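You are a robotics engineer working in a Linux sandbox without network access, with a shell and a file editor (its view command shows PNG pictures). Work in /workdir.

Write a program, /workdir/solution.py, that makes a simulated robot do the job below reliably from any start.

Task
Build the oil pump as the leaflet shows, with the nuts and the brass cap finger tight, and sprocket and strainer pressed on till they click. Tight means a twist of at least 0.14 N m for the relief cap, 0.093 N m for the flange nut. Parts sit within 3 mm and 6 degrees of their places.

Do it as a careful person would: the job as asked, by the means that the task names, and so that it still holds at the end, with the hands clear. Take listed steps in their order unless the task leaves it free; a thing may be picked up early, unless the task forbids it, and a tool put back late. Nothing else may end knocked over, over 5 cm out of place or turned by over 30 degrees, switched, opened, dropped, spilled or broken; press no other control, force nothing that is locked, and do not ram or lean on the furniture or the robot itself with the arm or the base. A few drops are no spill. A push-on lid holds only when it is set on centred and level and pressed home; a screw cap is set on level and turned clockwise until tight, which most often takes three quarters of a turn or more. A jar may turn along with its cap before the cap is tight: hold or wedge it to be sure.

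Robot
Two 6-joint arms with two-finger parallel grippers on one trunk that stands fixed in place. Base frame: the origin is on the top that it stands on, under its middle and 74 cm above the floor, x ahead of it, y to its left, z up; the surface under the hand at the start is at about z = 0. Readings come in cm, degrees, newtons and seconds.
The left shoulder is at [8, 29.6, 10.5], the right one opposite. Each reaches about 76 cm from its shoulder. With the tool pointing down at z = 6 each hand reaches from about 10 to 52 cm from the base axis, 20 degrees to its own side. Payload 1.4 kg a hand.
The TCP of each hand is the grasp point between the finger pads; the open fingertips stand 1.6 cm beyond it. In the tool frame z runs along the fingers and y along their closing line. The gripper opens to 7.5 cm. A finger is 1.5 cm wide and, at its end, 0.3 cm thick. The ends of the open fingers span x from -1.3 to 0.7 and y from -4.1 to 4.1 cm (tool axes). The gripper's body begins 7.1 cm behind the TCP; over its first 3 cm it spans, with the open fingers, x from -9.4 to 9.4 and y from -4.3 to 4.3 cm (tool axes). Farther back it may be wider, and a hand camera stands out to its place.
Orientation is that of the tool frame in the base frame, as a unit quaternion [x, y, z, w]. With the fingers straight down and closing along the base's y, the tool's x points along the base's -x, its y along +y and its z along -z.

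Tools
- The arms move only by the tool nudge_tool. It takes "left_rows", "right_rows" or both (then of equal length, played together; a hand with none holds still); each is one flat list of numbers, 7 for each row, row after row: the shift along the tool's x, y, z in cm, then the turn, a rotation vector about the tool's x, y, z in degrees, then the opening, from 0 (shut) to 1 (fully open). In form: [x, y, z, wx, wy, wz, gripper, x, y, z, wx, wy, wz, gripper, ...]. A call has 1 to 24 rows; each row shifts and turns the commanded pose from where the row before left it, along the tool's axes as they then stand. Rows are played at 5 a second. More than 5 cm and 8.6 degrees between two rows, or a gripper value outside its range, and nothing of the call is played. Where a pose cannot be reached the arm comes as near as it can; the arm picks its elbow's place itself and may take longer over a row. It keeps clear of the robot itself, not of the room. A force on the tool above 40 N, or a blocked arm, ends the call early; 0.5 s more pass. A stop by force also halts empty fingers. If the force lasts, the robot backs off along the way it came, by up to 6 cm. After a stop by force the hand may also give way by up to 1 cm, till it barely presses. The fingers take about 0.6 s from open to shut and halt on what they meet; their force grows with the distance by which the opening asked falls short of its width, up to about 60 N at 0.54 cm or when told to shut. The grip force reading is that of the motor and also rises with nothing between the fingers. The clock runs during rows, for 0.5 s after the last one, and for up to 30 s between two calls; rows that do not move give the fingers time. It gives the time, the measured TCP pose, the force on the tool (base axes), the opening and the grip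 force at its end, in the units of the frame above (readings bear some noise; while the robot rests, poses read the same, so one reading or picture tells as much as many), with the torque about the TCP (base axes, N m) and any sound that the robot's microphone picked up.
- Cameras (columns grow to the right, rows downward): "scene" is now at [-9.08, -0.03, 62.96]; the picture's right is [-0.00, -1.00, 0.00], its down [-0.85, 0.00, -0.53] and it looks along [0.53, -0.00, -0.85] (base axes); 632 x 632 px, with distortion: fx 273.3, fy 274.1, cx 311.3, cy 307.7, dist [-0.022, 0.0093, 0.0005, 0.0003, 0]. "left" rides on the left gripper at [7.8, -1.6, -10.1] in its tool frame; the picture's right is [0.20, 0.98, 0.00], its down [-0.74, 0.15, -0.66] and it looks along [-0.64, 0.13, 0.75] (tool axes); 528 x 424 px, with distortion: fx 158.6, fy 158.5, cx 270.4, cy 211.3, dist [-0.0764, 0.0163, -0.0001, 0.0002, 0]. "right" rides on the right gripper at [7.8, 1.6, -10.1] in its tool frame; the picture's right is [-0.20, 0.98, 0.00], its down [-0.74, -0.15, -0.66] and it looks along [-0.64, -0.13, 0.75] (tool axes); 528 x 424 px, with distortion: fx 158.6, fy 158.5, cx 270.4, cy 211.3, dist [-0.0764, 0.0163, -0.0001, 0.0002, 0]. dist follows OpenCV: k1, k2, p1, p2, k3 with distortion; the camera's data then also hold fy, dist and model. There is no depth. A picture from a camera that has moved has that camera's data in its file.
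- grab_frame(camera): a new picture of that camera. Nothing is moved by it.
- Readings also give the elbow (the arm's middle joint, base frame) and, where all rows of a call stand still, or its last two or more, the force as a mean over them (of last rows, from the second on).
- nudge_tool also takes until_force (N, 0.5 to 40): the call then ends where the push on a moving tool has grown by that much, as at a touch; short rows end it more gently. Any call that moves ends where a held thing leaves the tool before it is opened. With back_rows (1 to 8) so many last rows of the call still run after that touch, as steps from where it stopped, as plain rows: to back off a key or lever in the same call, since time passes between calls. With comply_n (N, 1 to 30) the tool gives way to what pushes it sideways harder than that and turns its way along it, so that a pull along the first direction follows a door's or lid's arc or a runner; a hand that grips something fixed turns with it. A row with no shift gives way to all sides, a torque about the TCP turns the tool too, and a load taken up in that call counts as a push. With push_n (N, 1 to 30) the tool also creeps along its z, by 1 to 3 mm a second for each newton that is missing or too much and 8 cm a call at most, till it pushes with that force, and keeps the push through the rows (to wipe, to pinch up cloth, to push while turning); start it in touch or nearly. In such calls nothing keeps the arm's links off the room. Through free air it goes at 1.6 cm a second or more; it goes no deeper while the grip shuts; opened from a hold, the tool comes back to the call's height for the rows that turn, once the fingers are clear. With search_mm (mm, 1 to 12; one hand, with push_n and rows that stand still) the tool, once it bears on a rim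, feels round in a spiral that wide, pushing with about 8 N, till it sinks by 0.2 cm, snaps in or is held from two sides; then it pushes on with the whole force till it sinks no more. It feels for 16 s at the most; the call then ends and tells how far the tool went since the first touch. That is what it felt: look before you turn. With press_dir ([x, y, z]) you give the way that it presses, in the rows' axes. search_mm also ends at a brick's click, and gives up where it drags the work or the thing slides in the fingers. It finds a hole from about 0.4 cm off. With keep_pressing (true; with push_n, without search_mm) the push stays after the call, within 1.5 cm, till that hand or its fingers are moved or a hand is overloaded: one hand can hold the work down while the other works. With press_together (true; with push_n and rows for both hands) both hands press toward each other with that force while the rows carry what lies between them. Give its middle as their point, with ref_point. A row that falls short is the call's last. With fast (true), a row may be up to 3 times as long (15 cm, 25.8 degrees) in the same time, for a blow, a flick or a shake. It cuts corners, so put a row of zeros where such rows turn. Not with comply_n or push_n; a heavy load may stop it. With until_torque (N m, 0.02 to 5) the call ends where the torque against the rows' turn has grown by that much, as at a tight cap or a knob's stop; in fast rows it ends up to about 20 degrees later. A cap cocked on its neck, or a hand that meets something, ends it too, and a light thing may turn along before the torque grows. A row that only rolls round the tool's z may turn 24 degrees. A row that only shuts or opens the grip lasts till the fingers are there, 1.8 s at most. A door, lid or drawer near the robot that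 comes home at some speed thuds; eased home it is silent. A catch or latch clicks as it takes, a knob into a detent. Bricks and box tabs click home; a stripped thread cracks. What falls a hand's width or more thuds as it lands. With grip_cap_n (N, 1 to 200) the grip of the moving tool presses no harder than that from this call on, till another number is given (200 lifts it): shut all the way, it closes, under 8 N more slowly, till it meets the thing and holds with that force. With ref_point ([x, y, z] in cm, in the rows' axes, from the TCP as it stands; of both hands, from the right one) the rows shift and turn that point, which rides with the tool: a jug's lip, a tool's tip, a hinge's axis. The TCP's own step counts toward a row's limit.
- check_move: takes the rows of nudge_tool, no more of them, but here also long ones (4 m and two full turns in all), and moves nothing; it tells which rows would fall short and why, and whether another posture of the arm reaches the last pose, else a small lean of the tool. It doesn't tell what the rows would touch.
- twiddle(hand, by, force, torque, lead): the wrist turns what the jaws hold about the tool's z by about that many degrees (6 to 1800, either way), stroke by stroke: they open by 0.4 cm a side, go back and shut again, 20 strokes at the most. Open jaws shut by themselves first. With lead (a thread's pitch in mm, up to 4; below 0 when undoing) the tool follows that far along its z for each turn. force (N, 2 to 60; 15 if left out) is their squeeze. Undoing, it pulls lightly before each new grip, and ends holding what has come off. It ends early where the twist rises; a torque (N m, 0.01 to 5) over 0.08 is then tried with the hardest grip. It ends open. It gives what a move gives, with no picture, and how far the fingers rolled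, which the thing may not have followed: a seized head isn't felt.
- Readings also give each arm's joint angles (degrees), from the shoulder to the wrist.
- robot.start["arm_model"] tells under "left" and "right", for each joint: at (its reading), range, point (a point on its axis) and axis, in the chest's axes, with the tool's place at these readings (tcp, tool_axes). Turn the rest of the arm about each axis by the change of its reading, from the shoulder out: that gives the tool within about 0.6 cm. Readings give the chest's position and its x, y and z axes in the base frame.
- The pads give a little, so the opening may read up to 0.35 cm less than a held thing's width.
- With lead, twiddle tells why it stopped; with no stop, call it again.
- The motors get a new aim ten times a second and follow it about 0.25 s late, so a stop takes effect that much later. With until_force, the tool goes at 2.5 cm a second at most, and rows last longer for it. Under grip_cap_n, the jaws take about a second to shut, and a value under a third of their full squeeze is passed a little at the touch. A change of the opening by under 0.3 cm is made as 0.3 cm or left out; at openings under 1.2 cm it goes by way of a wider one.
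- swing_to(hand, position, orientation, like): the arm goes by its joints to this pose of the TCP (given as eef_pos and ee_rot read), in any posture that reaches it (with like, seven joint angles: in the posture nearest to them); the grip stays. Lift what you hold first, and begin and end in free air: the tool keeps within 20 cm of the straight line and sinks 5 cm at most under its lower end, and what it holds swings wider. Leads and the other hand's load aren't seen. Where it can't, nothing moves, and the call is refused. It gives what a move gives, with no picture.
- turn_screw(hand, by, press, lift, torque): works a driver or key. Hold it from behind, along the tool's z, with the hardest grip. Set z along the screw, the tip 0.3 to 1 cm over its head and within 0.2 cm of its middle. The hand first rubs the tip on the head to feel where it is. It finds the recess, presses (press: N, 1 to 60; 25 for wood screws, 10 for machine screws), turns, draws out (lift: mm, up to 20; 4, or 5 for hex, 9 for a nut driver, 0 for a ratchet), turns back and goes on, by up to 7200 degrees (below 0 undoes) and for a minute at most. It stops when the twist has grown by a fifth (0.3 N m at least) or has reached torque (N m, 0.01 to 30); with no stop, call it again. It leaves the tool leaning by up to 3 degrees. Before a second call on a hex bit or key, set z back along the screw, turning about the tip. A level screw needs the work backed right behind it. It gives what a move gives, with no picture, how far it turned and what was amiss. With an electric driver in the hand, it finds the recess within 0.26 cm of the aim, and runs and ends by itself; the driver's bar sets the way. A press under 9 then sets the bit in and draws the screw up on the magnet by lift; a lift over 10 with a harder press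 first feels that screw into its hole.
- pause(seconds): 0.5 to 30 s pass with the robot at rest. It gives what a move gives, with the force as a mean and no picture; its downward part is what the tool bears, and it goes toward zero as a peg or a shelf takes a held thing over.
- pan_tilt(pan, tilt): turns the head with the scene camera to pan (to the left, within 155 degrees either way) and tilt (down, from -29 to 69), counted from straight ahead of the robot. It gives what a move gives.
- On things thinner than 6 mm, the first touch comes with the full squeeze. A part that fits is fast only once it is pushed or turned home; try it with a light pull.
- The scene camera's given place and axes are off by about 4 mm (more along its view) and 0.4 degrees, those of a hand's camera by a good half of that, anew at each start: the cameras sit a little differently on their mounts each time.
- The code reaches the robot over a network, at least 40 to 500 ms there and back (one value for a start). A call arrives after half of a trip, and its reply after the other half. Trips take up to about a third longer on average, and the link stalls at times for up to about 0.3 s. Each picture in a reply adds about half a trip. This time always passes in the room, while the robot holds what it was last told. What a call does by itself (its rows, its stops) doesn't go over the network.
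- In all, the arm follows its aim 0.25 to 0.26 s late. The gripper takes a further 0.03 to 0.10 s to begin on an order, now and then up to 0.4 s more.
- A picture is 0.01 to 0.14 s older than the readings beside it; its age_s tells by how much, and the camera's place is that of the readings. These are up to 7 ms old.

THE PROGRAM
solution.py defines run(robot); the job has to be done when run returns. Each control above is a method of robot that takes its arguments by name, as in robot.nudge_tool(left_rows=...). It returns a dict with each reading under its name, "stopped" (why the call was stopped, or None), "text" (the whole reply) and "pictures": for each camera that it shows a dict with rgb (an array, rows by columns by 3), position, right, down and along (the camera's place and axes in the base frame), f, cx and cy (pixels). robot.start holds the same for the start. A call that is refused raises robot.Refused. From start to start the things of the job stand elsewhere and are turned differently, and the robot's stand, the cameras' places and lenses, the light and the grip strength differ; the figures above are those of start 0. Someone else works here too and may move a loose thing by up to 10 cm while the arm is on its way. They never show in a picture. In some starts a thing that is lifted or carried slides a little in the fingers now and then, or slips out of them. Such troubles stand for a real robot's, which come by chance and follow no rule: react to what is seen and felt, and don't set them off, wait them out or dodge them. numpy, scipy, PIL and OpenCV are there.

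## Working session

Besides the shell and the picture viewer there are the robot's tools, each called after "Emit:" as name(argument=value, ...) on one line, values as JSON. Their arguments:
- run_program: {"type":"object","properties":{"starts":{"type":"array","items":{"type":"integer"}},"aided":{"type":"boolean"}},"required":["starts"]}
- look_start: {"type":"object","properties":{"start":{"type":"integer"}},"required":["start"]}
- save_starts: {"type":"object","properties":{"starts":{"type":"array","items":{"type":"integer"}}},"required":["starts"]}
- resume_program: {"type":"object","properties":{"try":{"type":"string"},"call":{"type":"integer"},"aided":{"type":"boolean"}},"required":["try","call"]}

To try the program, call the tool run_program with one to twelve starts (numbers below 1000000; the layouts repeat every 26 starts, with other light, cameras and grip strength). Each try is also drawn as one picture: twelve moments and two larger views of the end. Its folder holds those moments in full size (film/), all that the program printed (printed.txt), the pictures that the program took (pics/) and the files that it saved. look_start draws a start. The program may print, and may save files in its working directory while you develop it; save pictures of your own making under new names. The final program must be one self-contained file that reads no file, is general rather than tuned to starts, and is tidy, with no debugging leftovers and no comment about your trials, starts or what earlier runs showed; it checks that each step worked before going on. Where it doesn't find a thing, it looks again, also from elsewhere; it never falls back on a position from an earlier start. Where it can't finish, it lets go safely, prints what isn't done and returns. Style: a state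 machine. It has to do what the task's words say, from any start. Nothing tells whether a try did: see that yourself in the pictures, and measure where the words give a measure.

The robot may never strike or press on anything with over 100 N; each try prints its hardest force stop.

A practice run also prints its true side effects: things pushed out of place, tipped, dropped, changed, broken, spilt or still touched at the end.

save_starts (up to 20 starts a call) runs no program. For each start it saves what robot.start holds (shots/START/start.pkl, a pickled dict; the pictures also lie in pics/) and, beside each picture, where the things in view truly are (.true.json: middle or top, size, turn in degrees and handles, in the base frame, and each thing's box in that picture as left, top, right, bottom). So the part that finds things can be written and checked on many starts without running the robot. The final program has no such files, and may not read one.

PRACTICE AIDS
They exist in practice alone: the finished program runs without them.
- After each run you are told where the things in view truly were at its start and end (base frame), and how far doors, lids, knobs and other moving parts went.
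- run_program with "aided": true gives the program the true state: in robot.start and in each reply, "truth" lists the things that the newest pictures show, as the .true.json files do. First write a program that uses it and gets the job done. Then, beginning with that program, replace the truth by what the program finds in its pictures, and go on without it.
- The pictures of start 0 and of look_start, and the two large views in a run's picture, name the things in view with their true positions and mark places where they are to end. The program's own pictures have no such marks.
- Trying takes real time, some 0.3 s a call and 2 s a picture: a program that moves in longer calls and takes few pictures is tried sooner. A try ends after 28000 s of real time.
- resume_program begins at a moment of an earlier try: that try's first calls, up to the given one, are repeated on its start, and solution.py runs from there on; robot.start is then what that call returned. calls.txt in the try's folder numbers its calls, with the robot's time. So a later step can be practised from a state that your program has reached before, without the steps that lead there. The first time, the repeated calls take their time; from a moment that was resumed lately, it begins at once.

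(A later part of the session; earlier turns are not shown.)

View /workdir/tmp/scenes0.png

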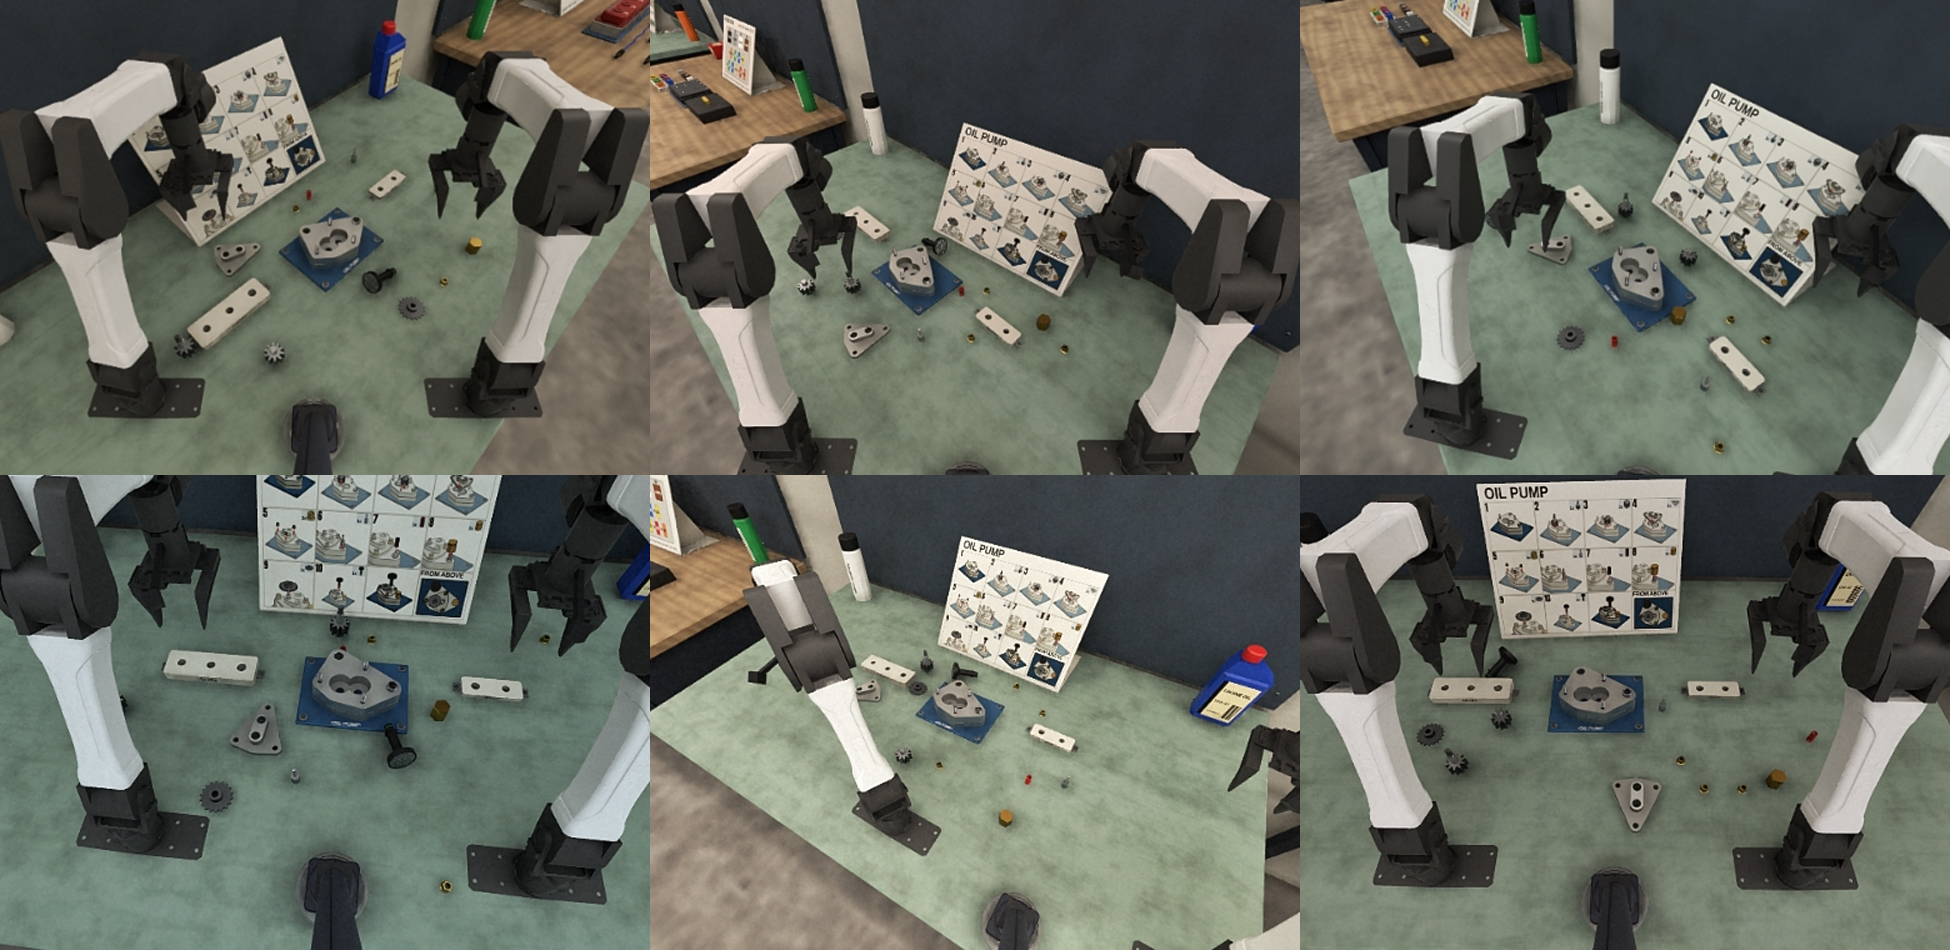

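View /workdir/tmp/scenes1.png

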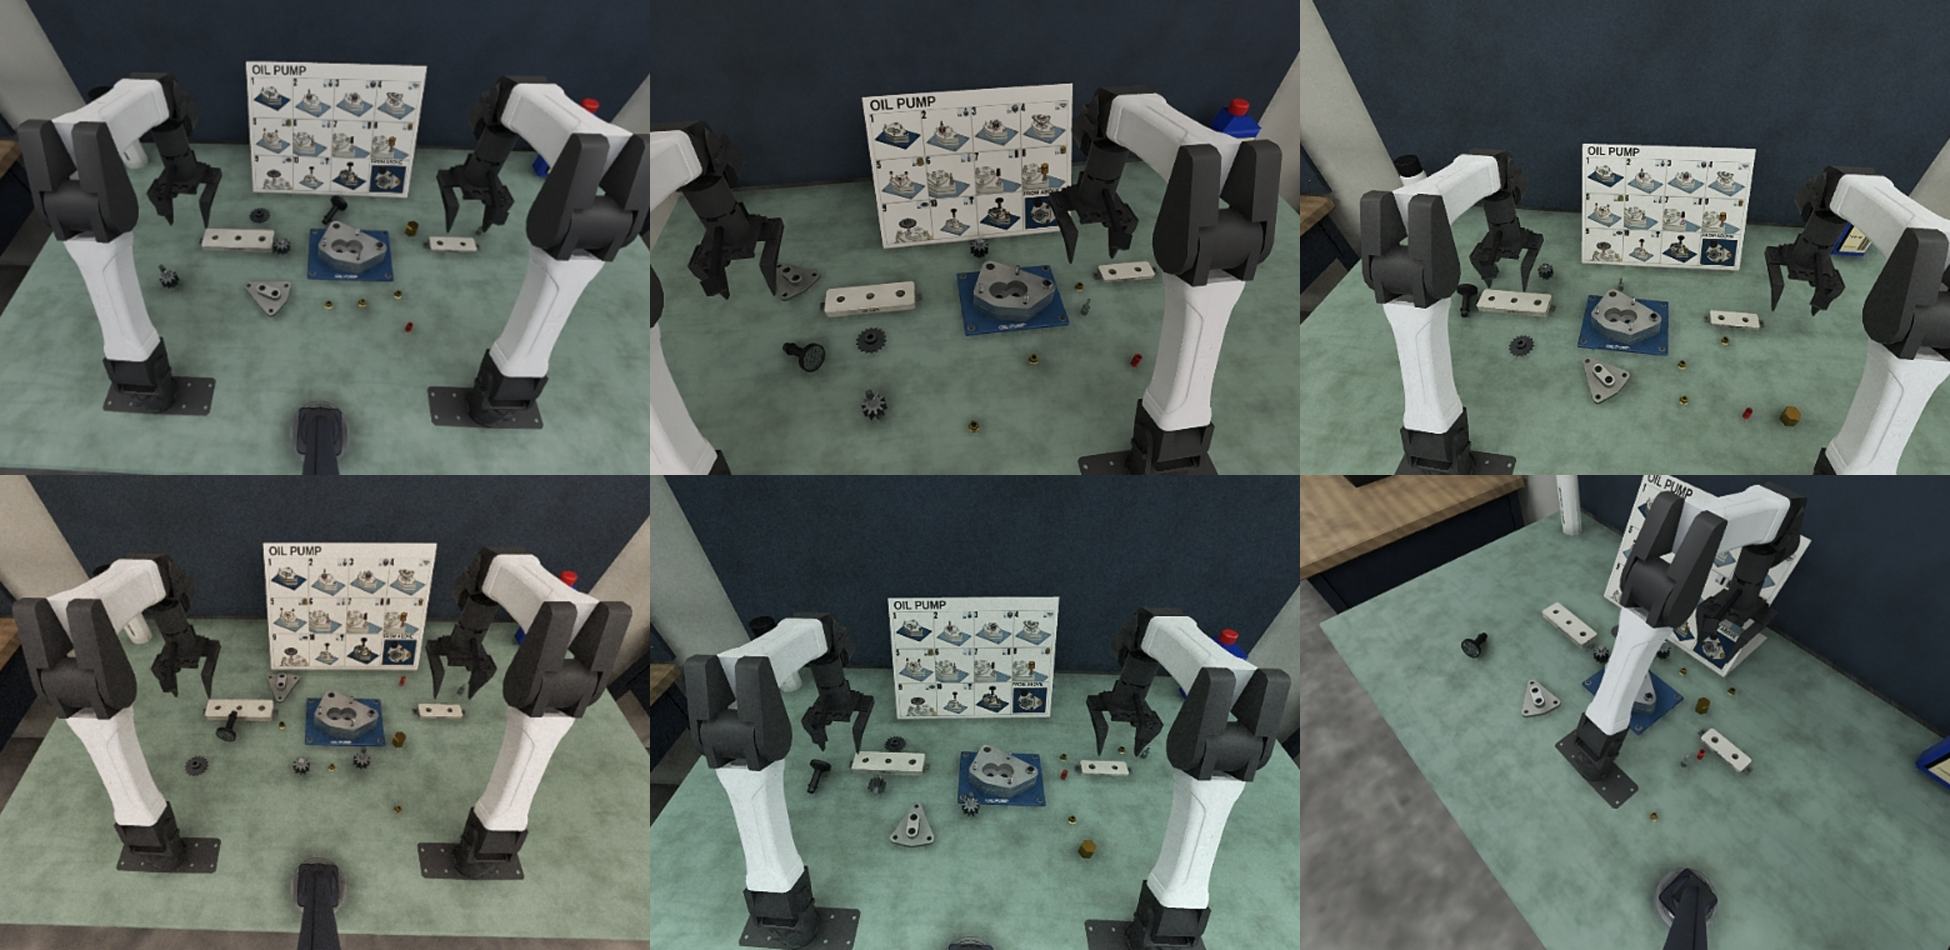

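View /workdir/tmp/scenes2.png

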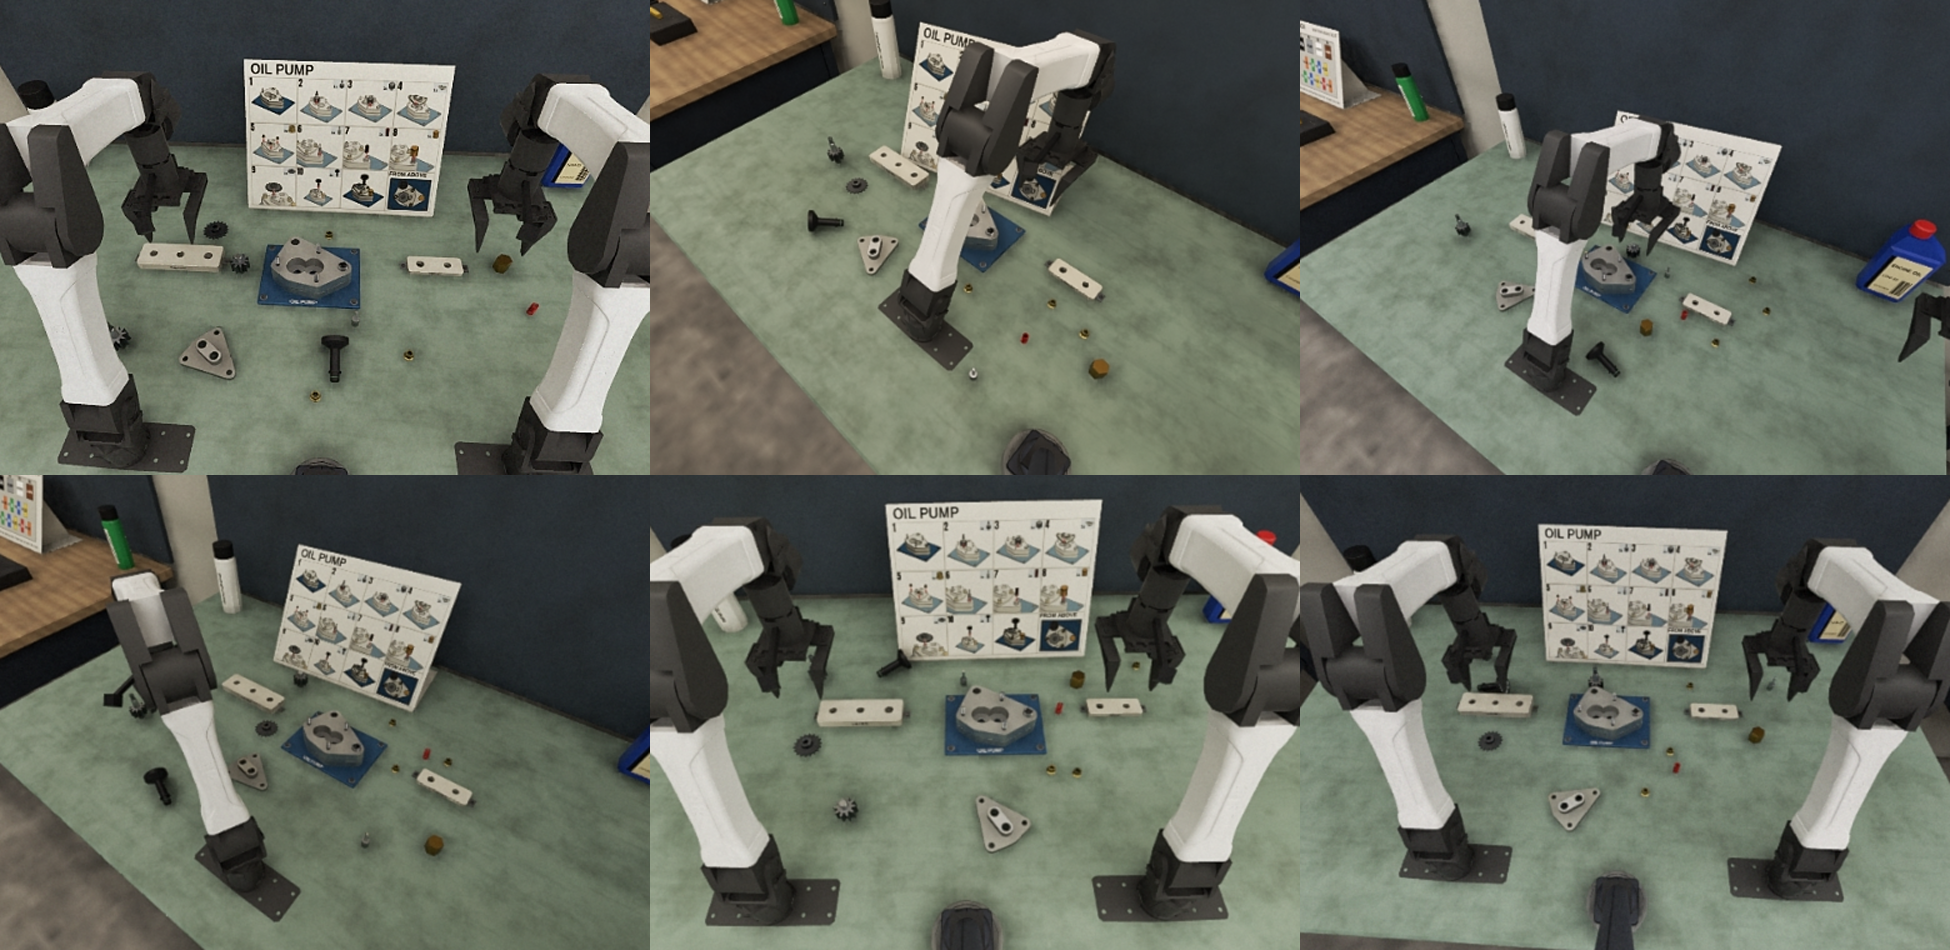

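View /workdir/tmp/scenes3.png

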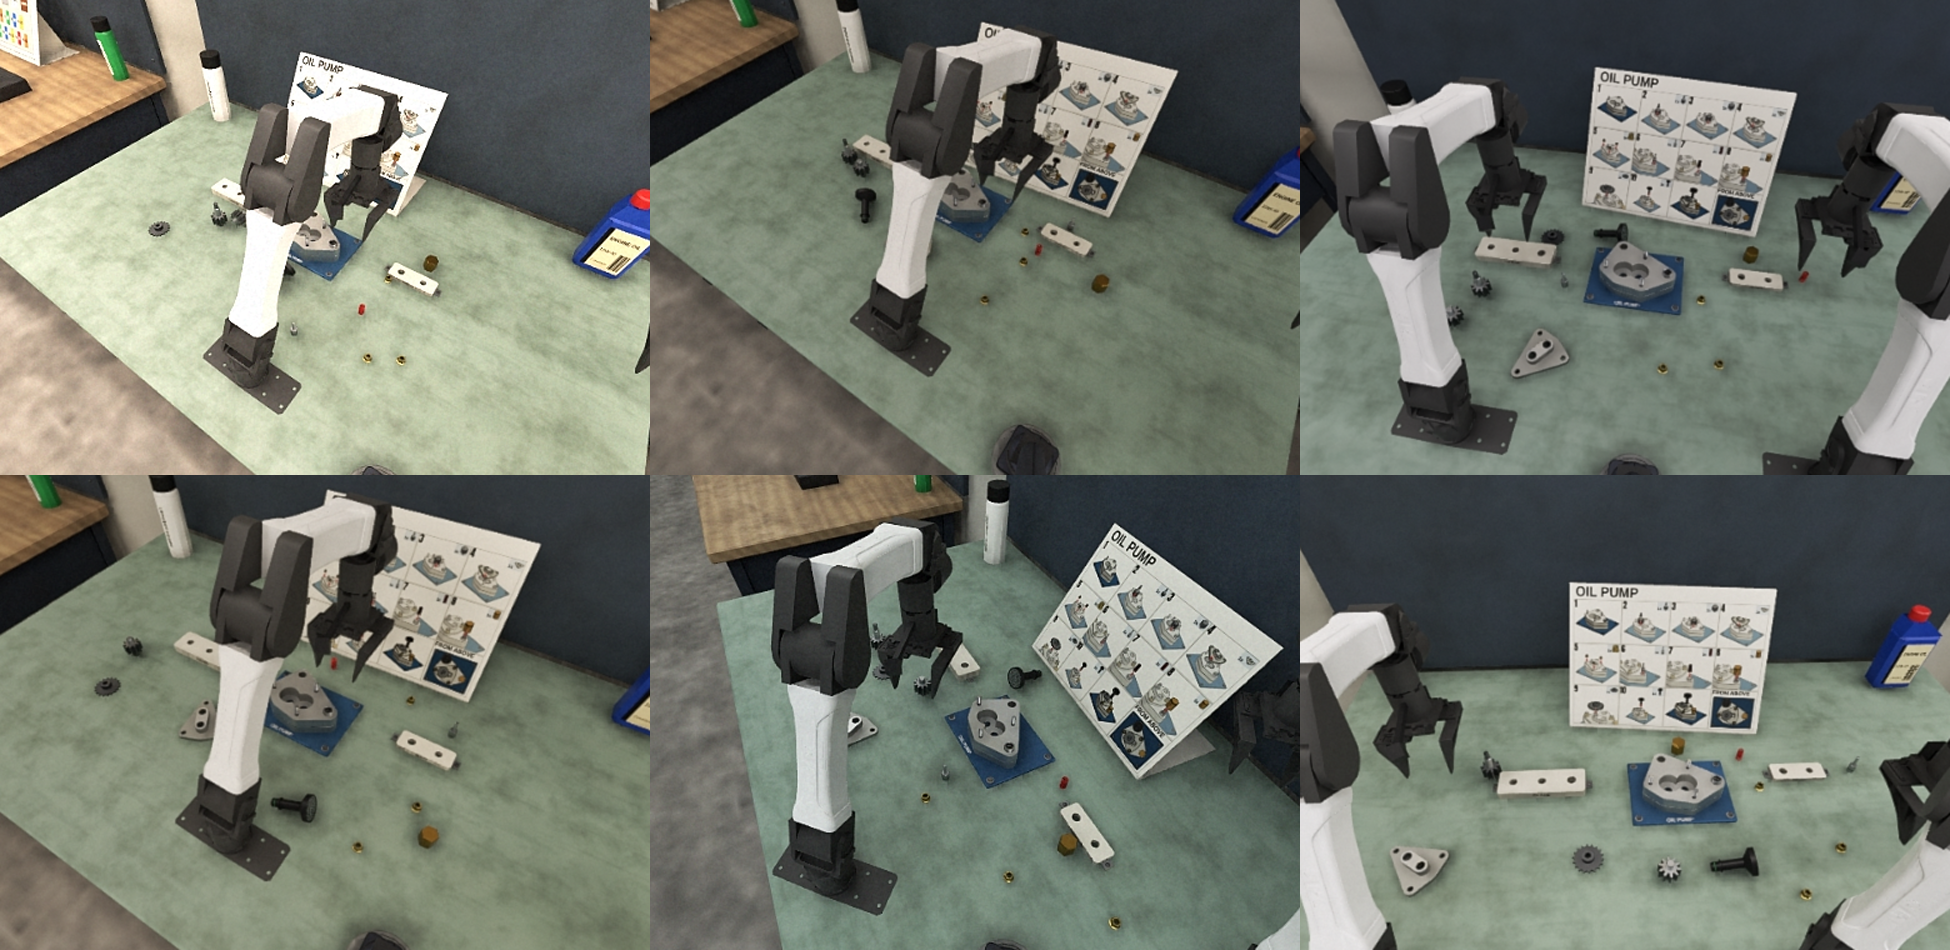

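```bash
cd /workdir && python3 -c "
import json,pickle
ab={'long shaft gear':'LG','short shaft gear':'SG','pump cover':'CV','relief piston':'PI','relief spring':'SP','flange nut':'N','relief cap':'CAP','drive sprocket':'SK','oil strainer':'ST','leaflet':'LF'}
for s in range(26):
    d=json.load(open(f'shots/{s}/pics/000_scene.true.json'))
    p=pickle.load(open(f'shots/{s}/start.pkl','rb'))
    print(s,p['head pan, tilt'],' '.join(f\"{ab.get(t['name'],t['name'])}({t['centre'][0]:.0f},{t['centre'][1]:.0f}\"+(f\",T{t['tilt']}\" if t['tilt'] else '')+(f\",Y{t['yaw']:.0f}\" if t['name']=='leaflet' else '')+')' for t in d['things']))
import collections
sz=collections.defaultdict(set)
for s in range(26):
    d=json.load(open(f'shots/{s}/pics/000_scene.true.json'))
    for t in d['things']: sz[t['name']].add((tuple(t['size']),t['centre'][2],t['tilt']))
for k,v in sz.items(): print(k,v)
"
```

```text
0 [-0.2, 58.3] LG(15,24) SG(13,7) CV(38,17) PI(70,-11) SP(56,1) N(58,-32) N(52,4) N(30,-28) CAP(39,-36) SK(24,-20) ST(31,-14,T76) LF(61,19,Y-45)
1 [0.5, 49.6] LG(44,28) SG(44,40) CV(31,23) PI(31,10) SP(43,1) N(28,-21) N(31,-1) N(44,-5) CAP(34,-17) SK(65,40) ST(60,10,T76) engine oil bottle(30,-52) LF(63,-12,Y-128)
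2 [11.4, 51.6] LG(63,14) SG(50,-3) CV(48,29) PI(21,-9) SP(26,9) N(11,-12) N(33,-20) N(36,-13) CAP(34,-2) SK(26,17) ST(56,43,T76) LF(63,-14,Y-131) engine oil bottle(23,-59)
3 [6.4, 63.4] LG(49,3) SG(27,41) CV(26,15) PI(17,7) SP(44,2) N(52,-38) N(48,-4) N(3,-17) CAP(32,-16) SK(13,20) ST(25,-8,T83) LF(64,-1,Y-89) engine oil bottle(68,-60) white grease can(68,62) white grease can cap(68,62)
4 [30.2, 56.5] LG(50,51) SG(20,37) CV(32,62) PI(32,2) SP(29,9) N(22,29) N(57,25) N(51,14) CAP(18,10) SK(42,49,T3) ST(53,40,T76) engine oil bottle(73,-25)
5 [0.4, 60.0] LG(24,30) SG(34,23) CV(17,-4) PI(39,-10) SP(32,-39) N(26,-13) N(20,-16) N(20,-24) CAP(22,-30) SK(32,38) ST(49,26,T76) LF(70,7,Y-87) engine oil bottle(73,-55)
6 [2.3, 56.7] LG(30,34) SG(40,10) CV(29,13) PI(48,-38) SP(21,-18) N(27,-8) N(29,-16) N(26,-1) CAP(48,-21) SK(52,17) ST(52,-2,T76) LF(70,-1,Y-91) white grease can(73,57) white grease can cap(73,57)
7 [-7.2, 50.0] LG(20,10) SG(53,-12) CV(51,28) PI(35,-29) SP(24,-35) N(16,-5) N(41,-30) N(26,-17) CAP(42,-56) SK(34,11) ST(32,23,T76) LF(67,-12,Y-89) white grease can(73,47) white grease can cap(73,47)
8 [6.2, 46.5] LG(52,40) SG(53,26) CV(27,8) PI(51,6) SP(21,-21) N(31,-9) N(23,-9) N(38,-18) CAP(22,-28) SK(32,26) ST(41,42,T76) LF(70,-3,Y-87) engine oil bottle(73,-55)
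9 [1.1, 58.7] LG(27,-10) SG(26,4) CV(52,11) PI(51,-38) SP(54,-22) N(39,10) N(16,-17) N(27,-3) CAP(34,-19) SK(26,29) ST(37,22,T92) LF(69,-6,Y-89) white grease can(73,57) white grease can cap(73,57)
10 [2.4, 49.9] LG(31,1) SG(36,22,T90) CV(27,13) PI(48,-42) SP(41,-21) N(30,-21) N(50,-37) N(47,-22) CAP(22,-23) SK(50,21) ST(37,37,T76) LF(70,1,Y-86) white grease can(73,57) white grease can cap(73,57)
11 [47.9, 62.2] LG(38,42) SG(26,51) CV(8,53) PI(20,18) SP(24,17) N(39,35) N(7,14) N(43,23) CAP(34,24) SK(37,55) ST(6,76,T76) engine oil bottle(58,-20) LF(53,48,Y-88)
12 [3.5, 53.9] LG(23,37) SG(41,18) CV(21,20) PI(30,-5) SP(34,-38) N(52,1) N(15,2) N(24,-14) CAP(45,-34) SK(52,26) ST(21,-1,T76) LF(68,-2,Y-91) engine oil bottle(73,-55)
13 [41.7, 58.1] LG(24,80) CV(11,50) PI(5,16) SP(16,14) N(18,29) N(26,14) N(25,6) CAP(20,0) SK(22,70) ST(9,64,T76) LF(50,50,Y-77) engine oil bottle(63,-20)
14 [32.7, 51.1] LG(26,78) SG(45,33) CV(18,50) PI(43,22) SP(34,13) N(32,4) N(54,2) N(46,-3) CAP(26,18) SK(44,63) ST(14,21,T76) LF(63,30,Y-83) engine oil bottle(68,-25)
15 [35.6, 50.0] LG(21,78) SG(53,53) CV(23,44) PI(23,16) SP(50,16) N(51,11) N(55,27) N(43,20) CAP(30,5) SK(36,50) ST(9,56,T76) engine oil bottle(73,-25)
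16 [-0.7, 57.1] LG(53,31) SG(21,20) CV(19,-5) PI(51,0) SP(43,-19) N(56,-39) N(28,-21) N(29,-16) CAP(51,-24) SK(36,31) ST(55,16,T76) LF(69,-6,Y-89) white grease can(73,57) white grease can cap(73,57)
17 [3.0, 58.6] LG(50,8) SG(59,38) CV(19,9) PI(52,-36) SP(28,-11) N(22,-5) N(32,-10) N(52,-16) CAP(37,-30) SK(33,30) ST(48,33,T76) LF(69,0,Y-91) engine oil bottle(73,-55)
18 [34.5, 53.0] LG(32,63) SG(36,60,T90) CV(53,58) PI(17,28) SP(30,19) N(24,7) N(21,13) N(41,19) CAP(50,12) SK(22,75) ST(26,39,T76) engine oil bottle(73,-20) LF(71,48,Y-91)
19 [34.6, 57.7] LG(36,71) SG(34,65) CV(23,42) PI(48,15) SP(38,17) N(41,23) N(34,19) N(21,21) CAP(37,3) SK(59,73) ST(26,56,T76) LF(63,30,Y-84) engine oil bottle(73,-20)
20 [8.9, 53.3] LG(32,34) SG(24,37) CV(19,20) PI(36,18) SP(46,-31) N(21,-3) N(23,-13) N(37,-10) CAP(50,-20) SK(49,24) ST(51,12,T76) LF(68,-2,Y-96) engine oil bottle(73,-55)
21 [31.5, 55.8] LG(48,56) SG(30,76) CV(23,50) PI(45,6) SP(49,35) N(49,17) N(27,6) N(15,11) CAP(22,2) SK(19,74) ST(15,24,T76) LF(64,28,Y-88) engine oil bottle(68,-25)
22 [20.0, 54.1] LG(59,48) SG(49,32) CV(33,42) PI(30,20) SP(35,-2) N(24,22) N(14,-14) N(15,3) CAP(23,-4) SK(52,44) ST(60,12,T76) engine oil bottle(23,-52) LF(63,-8,Y-138)
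23 [-2.8, 48.5] LG(46,21) SG(23,-11) CV(27,32) PI(44,-53) SP(49,-30) N(18,-34) N(41,-32) N(26,-43) CAP(52,-17) SK(27,2) ST(24,-22,T76) white grease can(73,47) white grease can cap(73,47)
24 [-9.6, 50.7] LG(12,17) SG(42,0) CV(20,-3) PI(67,-19) SP(31,-29) N(65,-33) N(44,-30) N(67,-40) CAP(54,-23) SK(30,-14) ST(45,18,T76) white grease can(26,57) white grease can cap(26,57) LF(72,-1,Y-38)
25 [11.9, 59.8] LG(45,26) SG(55,34) CV(72,8) PI(21,10) SP(25,-9) N(1,-13) N(40,-12) N(44,-9) CAP(30,14) SK(62,39) ST(46,-3,T84) LF(52,-21,Y-133) engine oil bottle(20,-62)
long shaft gear {((3.8, 3.6, 7.4), 3.7, 0)}
short shaft gear {((3.8, 3.6, 4.8), 2.4, 0), ((3.8, 3.6, 4.8), 1.8, 90)}
pump cover {((10.5, 9.2, 2.2), 1.1, 0)}
relief piston {((1.4, 1.4, 4.2), 2.1, 0)}
relief spring {((1.2, 1.2, 2.6), 1.3, 0)}
flange nut {((1.7, 1.7, 1.1), 0.6, 0)}
relief cap {((3.0, 2.6, 2.9), 1.5, 0)}
drive sprocket {((5.4, 5.4, 1.4), 0.8, 3), ((5.4, 5.4, 1.4), 0.7, 0)}
oil strainer {((4.8, 4.8, 7.4), 1.6, 76), ((4.8, 4.8, 7.4), 2.5, 92), ((4.8, 4.8, 7.4), 2.0, 83), ((4.8, 4.8, 7.4), 2.1, 84)}
leaflet {((42.0, 19.3, 26.5), 13.3, 0)}
engine oil bottle {((10.0, 5.6, 20.4), 10.2, 0)}
white grease can {((6.5, 6.2, 19.4), 9.7, 0)}
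white grease can cap {((6.1, 6.1, 3.6), 18.7, 0)}
```

```bash
mkdir -p /workdir/src && cd /workdir && cat > src/explore_base.py <<'EOF'
import numpy as np, cv2, pickle, json, time
from scipy.spatial.transform import Rotation as Rot

def rv(v): return Rot.from_rotvec(v).as_matrix()
def logm(R): return Rot.from_matrix(R).as_rotvec()
def Rz(d): return rv([0,0,np.radians(d)])
def Ry(d): return rv([0,np.radians(d),0])
def Rx(d): return rv([np.radians(d),0,0])
DOWN=np.diag([-1.,1,-1])

class Kin:
    def __init__(s,m,chest):
        idx=[0,1,3,4,5,6]
        s.at=np.array(m['at'])[idx]; s.rng=np.array(m['range'])[idx]
        s.pt=np.array(m['point'])[idx]+chest; s.ax=np.array(m['axis'])[idx]
        s.ax/=np.linalg.norm(s.ax,axis=1)[:,None]
        s.p0=np.array(m['tcp'])+chest; s.R0=Rot.from_matrix(np.array(m['tool_axes']).T).as_matrix()
    def fk(s,q):
        R=np.eye(3);t=np.zeros(3);P=[];A=[]
        for i in range(6):
            P.append(R@s.pt[i]+t);A.append(R@s.ax[i])
            r=rv(s.ax[i]*np.radians(q[i]-s.at[i]))
            t=R@(s.pt[i]-r@s.pt[i])+t;R=R@r
        return R@s.p0+t,R@s.R0,np.array(P),np.array(A)

class Bot:
    def __init__(s,robot):
        s.r=robot; s.last=robot.start; s.log=[]; s.grip={'left':1.,'right':1.}
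    def pose(s,h): return np.array(s.last[h+'_eef_pos']),Rot.from_quat(s.last[h+'_ee_rot']).as_matrix()
    def keep(s,name,kw,o):
        s.log.append((name,kw,{k:v for k,v in o.items() if k!='pictures'},{c:{k:v for k,v in p.items()} for c,p in (o.get('pictures') or {}).items()}))
        if 'left_eef_pos' in o: s.last=o
        return o
    def call(s,name,**kw):
        return s.keep(name,kw,getattr(s.r,name)(**kw))
    def rows(s,h,p0,R0,p,R,step=3.,ang=7.):
        w=logm(R0.T@R); n=int(max(1,np.ceil(np.linalg.norm(p-p0)/step),np.ceil(np.degrees(np.linalg.norm(w))/ang)))
        out=[];Rc=R0
        for i in range(n):
            out.append(list(Rc.T@(p-p0)/n)+list(np.degrees(w)/n)+[s.grip[h]]); Rc=Rc@rv(w/n)
        return out
    def goto(s,h,p,R,**kw):
        p0,R0=s.pose(h); rows=s.rows(h,p0,R0,np.array(p,float),R)
        for i in range(0,len(rows),24):
            o=s.call('nudge_tool',**{h+'_rows':[float(x) for r in rows[i:i+24] for x in r]},**kw)
        p1,R1=s.pose(h)
        print('goto',h,np.round(p,2),'err',np.round(p1-p,2),np.round(np.degrees(logm(R1@R.T)),1),'F',o[h+'_contact_force'],'t',o['t'],o['stopped'])
        return o
    def snap(s,c): return s.call('grab_frame',camera=c)
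    def save(s): pickle.dump(s.log,open('log.pkl','wb'))
EOF
cat src/explore_base.py > solution.py && cat >> solution.py <<'EOF'
def run(robot):
    b=Bot(robot)
    print([a for a in dir(robot) if not a.startswith('_')])
    print(robot.start.get('truth'))
    h='right'
    o=b.call('nudge_tool',right_rows=[0,0,0,0,0,0,1]); print(o['text']); print(o.keys(), o['pictures'].keys())
    for i in range(3):
        o=b.call('nudge_tool',right_rows=[0,0,0,0,0,0,1]); print(o['t'],o['right_eef_pos'],o['right_ee_rot'],o['right_contact_force'])
    for d in [-1,-1,1,1,-.1,-.1,-.1,-.1,-.1,-.1,.1,.1,.1,.1,.1,.1]:
        o=b.call('nudge_tool',right_rows=[0,0,d,0,0,0,1]); print(d,o['t'],o['right_eef_pos'],o['right_ee_rot'],o['right_contact_force'])
    o=b.call('check_move',right_rows=[0,0,-10,0,0,0,1, -50,0,0,0,0,0,1]); print(o)
    b.goto(h,[35,-20,22],DOWN)
    # leaflet
    R=Ry(-85)@DOWN
    for z in (20,13,6):
      for y in (-6,4,14):
        b.goto(h,[56+z*0.4,y,z+3],R)
        o=b.snap(h)
    print(o['text'],o.keys())
    b.snap('scene')
    b.save()
EOF
```

```text
(no output)
```

Emit:
look_start(start=5)

```text
t: 0.0
left_eef_pos: [39.84, 29.61, 10.96]
left_ee_rot: [0.0, 1.0, -0.003, -0.01]
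left_contact_force: [-0.2, 0.0, -0.3]
left_ft_torque: [0.02, -0.01, 0.01]
left_grip_width: 7.5
left_gripper_force: 0.1
left_joint angles: [0.4, 25.8, 0.0, 76.5, 78.9, 89.7, 0.4]
left_elbow: [19.49, 29.9, 34.29]
right_eef_pos: [39.7, -29.68, 11.79]
right_ee_rot: [-0.008, 1.0, 0.003, -0.019]
right_contact_force: [-0.9, 0.6, -0.6]
right_ft_torque: [0.01, -0.01, 0.01]
right_grip_width: 7.5
right_gripper_force: 0.1
right_joint angles: [0.4, 26.7, 0.0, 73.6, 82.0, 89.6, -0.5]
right_elbow: [19.8, -29.91, 34.11]
chest position: [0.01, 0.0, 10.49]
chest axes: [[1.0, 0.0, 0.0], [0.0, 1.0, 0.0], [0.0, 0.0, 1.0]]
head pan, tilt: [0.4, 60.0]
pictures: runs/003_start5/pics/000_scene.png, runs/003_start5/pics/000_right.png, runs/003_start5/pics/000_left.png
```

Emit:
run_program(starts=[5], aided=true)

```text
start 5: the program ran to its end; ended at 36 s after 41 calls; force stops 0; side effects: none; picture: runs/004_start5/film.png
truly, at the start (base frame, cm): long shaft gear middle [24.0, 29.6, 3.7], turned -173.0 degrees; short shaft gear middle [34.3, 22.9, 2.4], turned -34.0 degrees; pump cover middle [17.2, -3.8, 1.1], turned -3.0 degrees; relief piston middle [38.8, -9.6, 2.1], turned 21.0 degrees; relief spring middle [31.5, -39.0, 1.3], turned 174.0 degrees; flange nut middle [26.3, -12.6, 0.6], turned -72.0 degrees; flange nut middle [20.4, -16.5, 0.6], turned -150.0 degrees; flange nut middle [20.4, -23.5, 0.6], turned 163.0 degrees; relief cap middle [21.9, -29.7, 1.5], turned 11.0 degrees; drive sprocket middle [32.1, 37.6, 0.7], turned 127.0 degrees; oil strainer middle [49.3, 26.2, 1.6], turned -147.0 degrees; leaflet middle [70.1, 6.9, 13.3], turned -87.0 degrees; engine oil bottle middle [73.0, -55.0, 10.2], turned -89.0 degrees
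truly, at the end (base frame, cm): long shaft gear middle [24.0, 29.6, 3.7], turned -173.0 degrees; short shaft gear middle [34.3, 22.9, 2.4], turned -34.0 degrees; pump cover middle [17.2, -3.8, 1.1], turned -3.0 degrees; relief spring middle [31.5, -39.0, 1.3], turned 174.0 degrees; flange nut middle [26.3, -12.6, 0.6], turned -72.0 degrees; flange nut middle [20.4, -16.5, 0.6], turned -150.0 degrees; drive sprocket middle [32.1, 37.6, 0.7], turned 127.0 degrees; oil strainer middle [49.3, 26.2, 1.6], turned -147.0 degrees; leaflet middle [70.1, 6.9, 13.3], turned -87.0 degrees
 'centre': [17.2, -3.8, 1.1], 'size': [10.5, 9.2, 2.2], 'yaw': -3.0, 'tilt': 0, 'foot_top_z': [0.0, 2.2]}, {'name': 'relief piston', 'centre': [38.8, -9.6, 2.1], 'size': [1.4, 1.4, 4.2], 'yaw': 21.0, 'tilt': 0, 'foot_top_z': [0.0, 4.2]}, {'name': 'relief spring', 'centre': [31.5, -39.0, 1.3], 'size': [1.2, 1.2, 2.6], 'yaw': 174.0, 'tilt': 0, 'foot_top_z': [0.0, 2.6]}, {'name': 'flange nut', 'centre': [26.3, -12.6, 0.6], 'size': [1.7, 1.7, 1.1], 'yaw': -72.0, 'tilt': 0, 'foot_top_z': [0.0, 1.1]}, {'name': 'flange nut', 'centre': [20.4, -16.5, 0.6], 'size': [1.7, 1.7, 1.1], 'yaw': -150.0, 'tilt': 0, 'foot_top_z': [0.0, 1.1]}, {'name': 'flange nut', 'centre': [20.4, -23.5, 0.6], 'size': [1.7, 1.7, 1.1], 'yaw': 163.0, 'tilt': 0, 'foot_top_z': [0.0, 1.1]}, {'name': 'relief cap', 'centre': [21.9, -29.7, 1.5], 'size': [3.0, 2.6, 2.9], 'yaw': 11.0, 'tilt': 0, 'foot_top_z': [0.0, 2.9]}, {'name': 'drive sprocket', 'centre': [32.1, 37.6, 0.7], 'size': [5.4, 5.4, 1.4], 'yaw': 127.0, 'tilt': 0, 'foot_top_z': [0.0, 1.4]}, {'name': 'oil strainer', 'centre': [49.3, 26.2, 1.6], 'size': [4.8, 4.8, 7.4], 'yaw': -147.0, 'tilt': 76, 'foot_top_z': [-2.5, 5.8]}, {'name': 'leaflet', 'centre': [70.1, 6.9, 13.3], 'size':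 [42.0, 19.3, 26.5], 'yaw': -87.0, 'tilt': 0, 'foot_top_z': [0.0, 26.5]}, {'name': 'engine oil bottle', 'centre': [73.0, -55.0, 10.2], 'size': [10.0, 5.6, 20.4], 'yaw': -89.0, 'tilt': 0, 'foot_top_z': [0.0, 20.4]}], 'pictures': {}}
goto right [ 35 -20  22] err [ 3.17 -6.33 -6.81] [0.3 1.4 0.8] F [-0.1, 0.3, -0.6] t 18.0 None
goto right [64. -6. 23.] err [-0.39 -0.05  0.37] [-0.2 -0.1 -0.2] F [1.4, 0.0, 2.0] t 21.3 None
goto right [64.  4. 23.] err [0.09 0.12 0.17] [-0.2 -0.4  0. ] F [-7.0, -8.0, -1.8] t 22.9 None
goto right [64. 14. 23.] err [ 0.29 -5.27  0.38] [ 0.2 -0.5 -0.1] F [2.6, 1.8, 0.0] t 24.3 None
goto right [61.2 -6.  16. ] err [-0.44  0.36 -0.78] [-0.   0.6 -0.2] F [3.5, 2.0, -0.3] t 26.3 None
goto right [61.2  4.  16. ] err [ 0.04 -0.01  0.3 ] [ 0.1 -0.2  0.1] F [-5.9, -5.1, 0.2] t 27.9 None
goto right [61.2 14.  16. ] err [ 0.34 -0.24  0.03] [ 0.  -0.2  0.2] F [-4.3, -6.7, -0.2] t 29.4 None
goto right [58.4 -6.   9. ] err [-0.03  0.94  1.26] [ 1.9 -1.8  0.5] F [3.1, 4.1, 0.9] t 31.8 None
goto right [58.4  4.   9. ] err [ 0.43 -1.35  1.1 ] [-0.6 -0.7 -1.4] F [-3.7, -5.5, 6.8] t 33.4 None
goto right [58.4 14.   9. ] err [ 0.44 -0.74  0.37] [ 1.4 -0.4 -1.7] F [-3.3, -7.3, 1.4] t 35.1 None
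taken dict_keys(['stopped', 'text', 'taken', 'truth', 'pictures'])
```

```bash
cd /workdir && ls runs/004_start5 runs/004_start5/pics; cut -c1-420 runs/004_start5/printed.txt | head -48; head -5 runs/004_start5/calls.txt | cut -c1-300
```

```text
runs/004_start5:
calls.txt
film
film.png
log.pkl
pics
printed.txt
solution.py

runs/004_start5/pics:
000_left.json
000_left.png
000_right.json
000_right.png
000_scene.json
000_scene.png
028_right.json
028_right.png
030_right.json
030_right.png
032_right.json
032_right.png
034_right.json
034_right.png
037_right.json
037_right.png
039_right.json
039_right.png
042_right.json
042_right.png
044_right.json
044_right.png
046_right.json
046_right.png
047_scene.json
047_scene.png
['Refused', 'start']
[{'name': 'long shaft gear', 'centre': [24.0, 29.6, 3.7], 'size': [3.8, 3.6, 7.4], 'yaw': -173.0, 'tilt': 0, 'foot_top_z': [0.0, 7.4]}, {'name': 'short shaft gear', 'centre': [34.3, 22.9, 2.4], 'size': [3.8, 3.6, 4.8], 'yaw': -34.0, 'tilt': 0, 'foot_top_z': [0.0, 4.8]}, {'name': 'pump cover', 'centre': [17.2, -3.8, 1.1], 'size': [10.5, 9.2, 2.2], 'yaw': -3.0, 'tilt': 0, 'foot_top_z': [0.0, 2.2]}, {'name': 'relief pis
t: 0.8
left_eef_pos: [39.85, 29.59, 10.96]
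left_ee_rot: [0.001, 1.0, -0.003, -0.01]
left_contact_force: [0.0, 0.8, 0.1]
left_mean force: [-0.02, -0.15, 0.51]
left_ft_torque: [0.01, -0.03, -0.01]
left_grip_width: 7.5
left_gripper_force: 0.0
left_joint angles: [0.5, 25.8, 0.0, 76.5, 78.8, 89.7, 0.4]
left_elbow: [19.49, 29.9, 34.29]
right_eef_pos: [39.7, -29.66, 11.79]
right_ee_rot: [-0.008, 1.0, 0.003, -0.019]
right_contact_force: [0.5, 0.4, 0.0]
right_mean force: [-0.19, -0.27, 0.07]
right_ft_torque: [0.01, 0.01, 0.01]
right_grip_width: 7.5
right_gripper_force: 0.1
right_joint angles: [0.4, 26.7, 0.0, 73.6, 82.0, 89.6, -0.5]
right_elbow: [19.89, -29.89, 34.11]
right joints allow a turn about the tool's z of: [120.0, -120.0]
chest position: [0.01, 0.0, 10.49]
chest axes: [[1.0, 0.0, 0.0], [0.0, 1.0, 0.0], [0.0, 0.0, 1.0]]
head pan, tilt: [0.4, 60.0]
dict_keys(['stopped', 'text', 't', 'left_eef_pos', 'left_ee_rot', 'left_contact_force', 'left_mean force', 'left_ft_torque', 'left_grip_width', 'left_gripper_force', 'left_joint angles', 'left_elbow', 'right_eef_pos', 'right_ee_rot', 'right_contact_force', 'right_mean force', 'right_ft_torque', 'right_grip_width', 'right_gripper_force', 'right_joint angles', 'right_elbow', "right joints allow a turn about the tool's 
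1.6 [39.7, -29.66, 11.79] [-0.008, 1.0, 0.003, -0.019] [-0.2, 0.2, -0.1]
2.5 [39.7, -29.66, 11.79] [-0.008, 1.0, 0.003, -0.019] [0.1, 0.2, -0.6]
3.3 [39.7, -29.66, 11.79] [-0.008, 1.0, 0.003, -0.019] [-0.2, 0.0, -0.8]
-1 4.1 [39.76, -29.69, 12.79] [-0.008, 1.0, 0.003, -0.017] [-2.8, -0.7, -0.4]
-1 5.0 [39.69, -29.73, 13.78] [-0.008, 1.0, 0.003, -0.018] [-6.8, 0.3, -3.1]
1 5.8 [39.73, -29.7, 12.83] [-0.008, 1.0, 0.003, -0.02] [3.2, 0.3, 1.5]
1 6.6 [39.71, -29.73, 11.74] [-0.008, 1.0, 0.003, -0.021] [6.2, 0.3, 1.8]
-0.1 7.4 [39.68, -29.6, 11.73] [-0.009, 1.0, 0.003, -0.022] [1.4, -0.3, 0.2]
-0.1 8.3 [39.65, -29.61, 11.74] [-0.009, 1.0, 0.003, -0.023] [0.4, -0.1, -0.2]
-0.1 9.2 [39.75, -29.66, 11.97] [-0.009, 1.0, 0.003, -0.02] [-0.8, 0.1, -1.2]
-0.1 10.0 [39.76, -29.66, 11.97] [-0.009, 1.0, 0.003, -0.02] [-0.1, 0.9, -0.2]
-0.1 10.8 [39.74, -29.69, 12.17] [-0.008, 1.0, 0.003, -0.02] [-0.9, -0.1, -1.0]
-0.1 11.9 [39.76, -29.56, 12.29] [-0.01, 1.0, 0.003, -0.019] [4.5, 0.3, 1.0]
0.1 12.7 [39.72, -29.65, 12.17] [-0.009, 1.0, 0.003, -0.021] [1.7, 0.1, 0.4]
0.1 13.6 [39.69, -29.66, 12.1] [-0.009, 1.0, 0.003, -0.021] [1.5, 0.5, 0.9]
0.1 14.4 [39.67, -29.71, 12.05] [-0.008, 1.0, 0.003, -0.022] [2.0, 0.0, 1.2]
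0.1 15.2 [39.68, -29.62, 11.95] [-0.009, 1.0, 0.003, -0.022] [3.3, -1.5, 2.4]
0.1 16.1 [39.64, -29.72, 11.79] [-0.008, 1.0, 0.003, -0.023] [1.7, 1.2, 0.3]
0.1 16.9 [39.64, -29.71, 11.79] [-0.008, 1.0, 0.003, -0.023] [2.4, -0.4, 0.9]
{'stopped': None, 'text': 'right hand would fall short: row 1, 2 (row 1: joint 4 at its end (1 is at the shoulder); short by 7.6 cm and 0.0 degrees; no clear posture reaches the last pose from here)', 'right hand would fall short': 'row 1, 2 (row 1: joint 4 at its end (1 is at the shoulder); short by 7.6 cm and 0.0 degrees; no clear posture reaches the last pose from here)', 'truth': [{'name': 'long shaft gear', 'cen
goto right [ 35 -20  22] err [ 3.17 -6.33 -6.81] [0.3 1.4 0.8] F [-0.1, 0.3, -0.6] t 18.0 None
goto right [64. -6. 23.] err [-0.39 -0.05  0.37] [-0.2 -0.1 -0.2] F [1.4, 0.0, 2.0] t 21.3 None
1 0.8 s nudge_tool
2 1.6 s nudge_tool
3 2.5 s nudge_tool
4 3.3 s nudge_tool
5 4.1 s nudge_tool
```

```bash
cd /workdir && cat > tools.py <<'EOF'
import numpy as np, cv2, json, pickle, glob
def loadpic(f):
    c=json.load(open(f[:-4]+'.json')); c['rgb']=cv2.imread(f)[:,:,::-1].copy()
    for k in ('position','right','down','along','dist'): c[k]=np.array(c[k],float)
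    return c
def proj(c,P):
    R=np.array([c['right'],c['down'],c['along']]); X=(P-c['position'])@R.T
    z=np.maximum(X[...,2],1e-3);x=X[...,0]/z;y=X[...,1]/z;r2=x*x+y*y;k1,k2,p1,p2,k3=c['dist']
    g=1+k1*r2+k2*r2*r2
    return np.stack([c['f']*(x*g+2*p1*x*y+p2*(r2+2*x*x))+c['cx'],c['fy']*(y*g+p1*(r2+2*y*y)+2*p2*x*y)+c['cy']],-1)
def rect(c,o,u,v,w,h,res):
    a,b=np.meshgrid((np.arange(int(w/res))+.5)*res-w/2,(np.arange(int(h/res))+.5)*res-h/2)
    P=np.array(o)+a[...,None]*np.array(u)+b[...,None]*np.array(v)
    m=proj(c,P).astype(np.float32)
    return cv2.remap(c['rgb'],m[...,0],m[...,1],cv2.INTER_CUBIC)
def grid(ims,n):
    H=max(i.shape[0] for i in ims);W=max(i.shape[1] for i in ims)
    ims=[np.pad(i,((0,H-i.shape[0]),(0,W-i.shape[1]),(0,0))) for i in ims]
    while len(ims)%n: ims.append(np.zeros_like(ims[0]))
    return np.vstack([np.hstack(ims[i:i+n]) for i in range(0,len(ims),n)])
def save(f,im): cv2.imwrite(f,np.ascontiguousarray(im[:,:,::-1]))
EOF
python3 -c "
from tools import *
fs=sorted(glob.glob('runs/004_start5/pics/0[2-4]*right.png'))
save('tmp/a.png',grid([loadpic(f)['rgb'][::-1,::-1] for f in fs],3))
"
```

```text
(no output)
```

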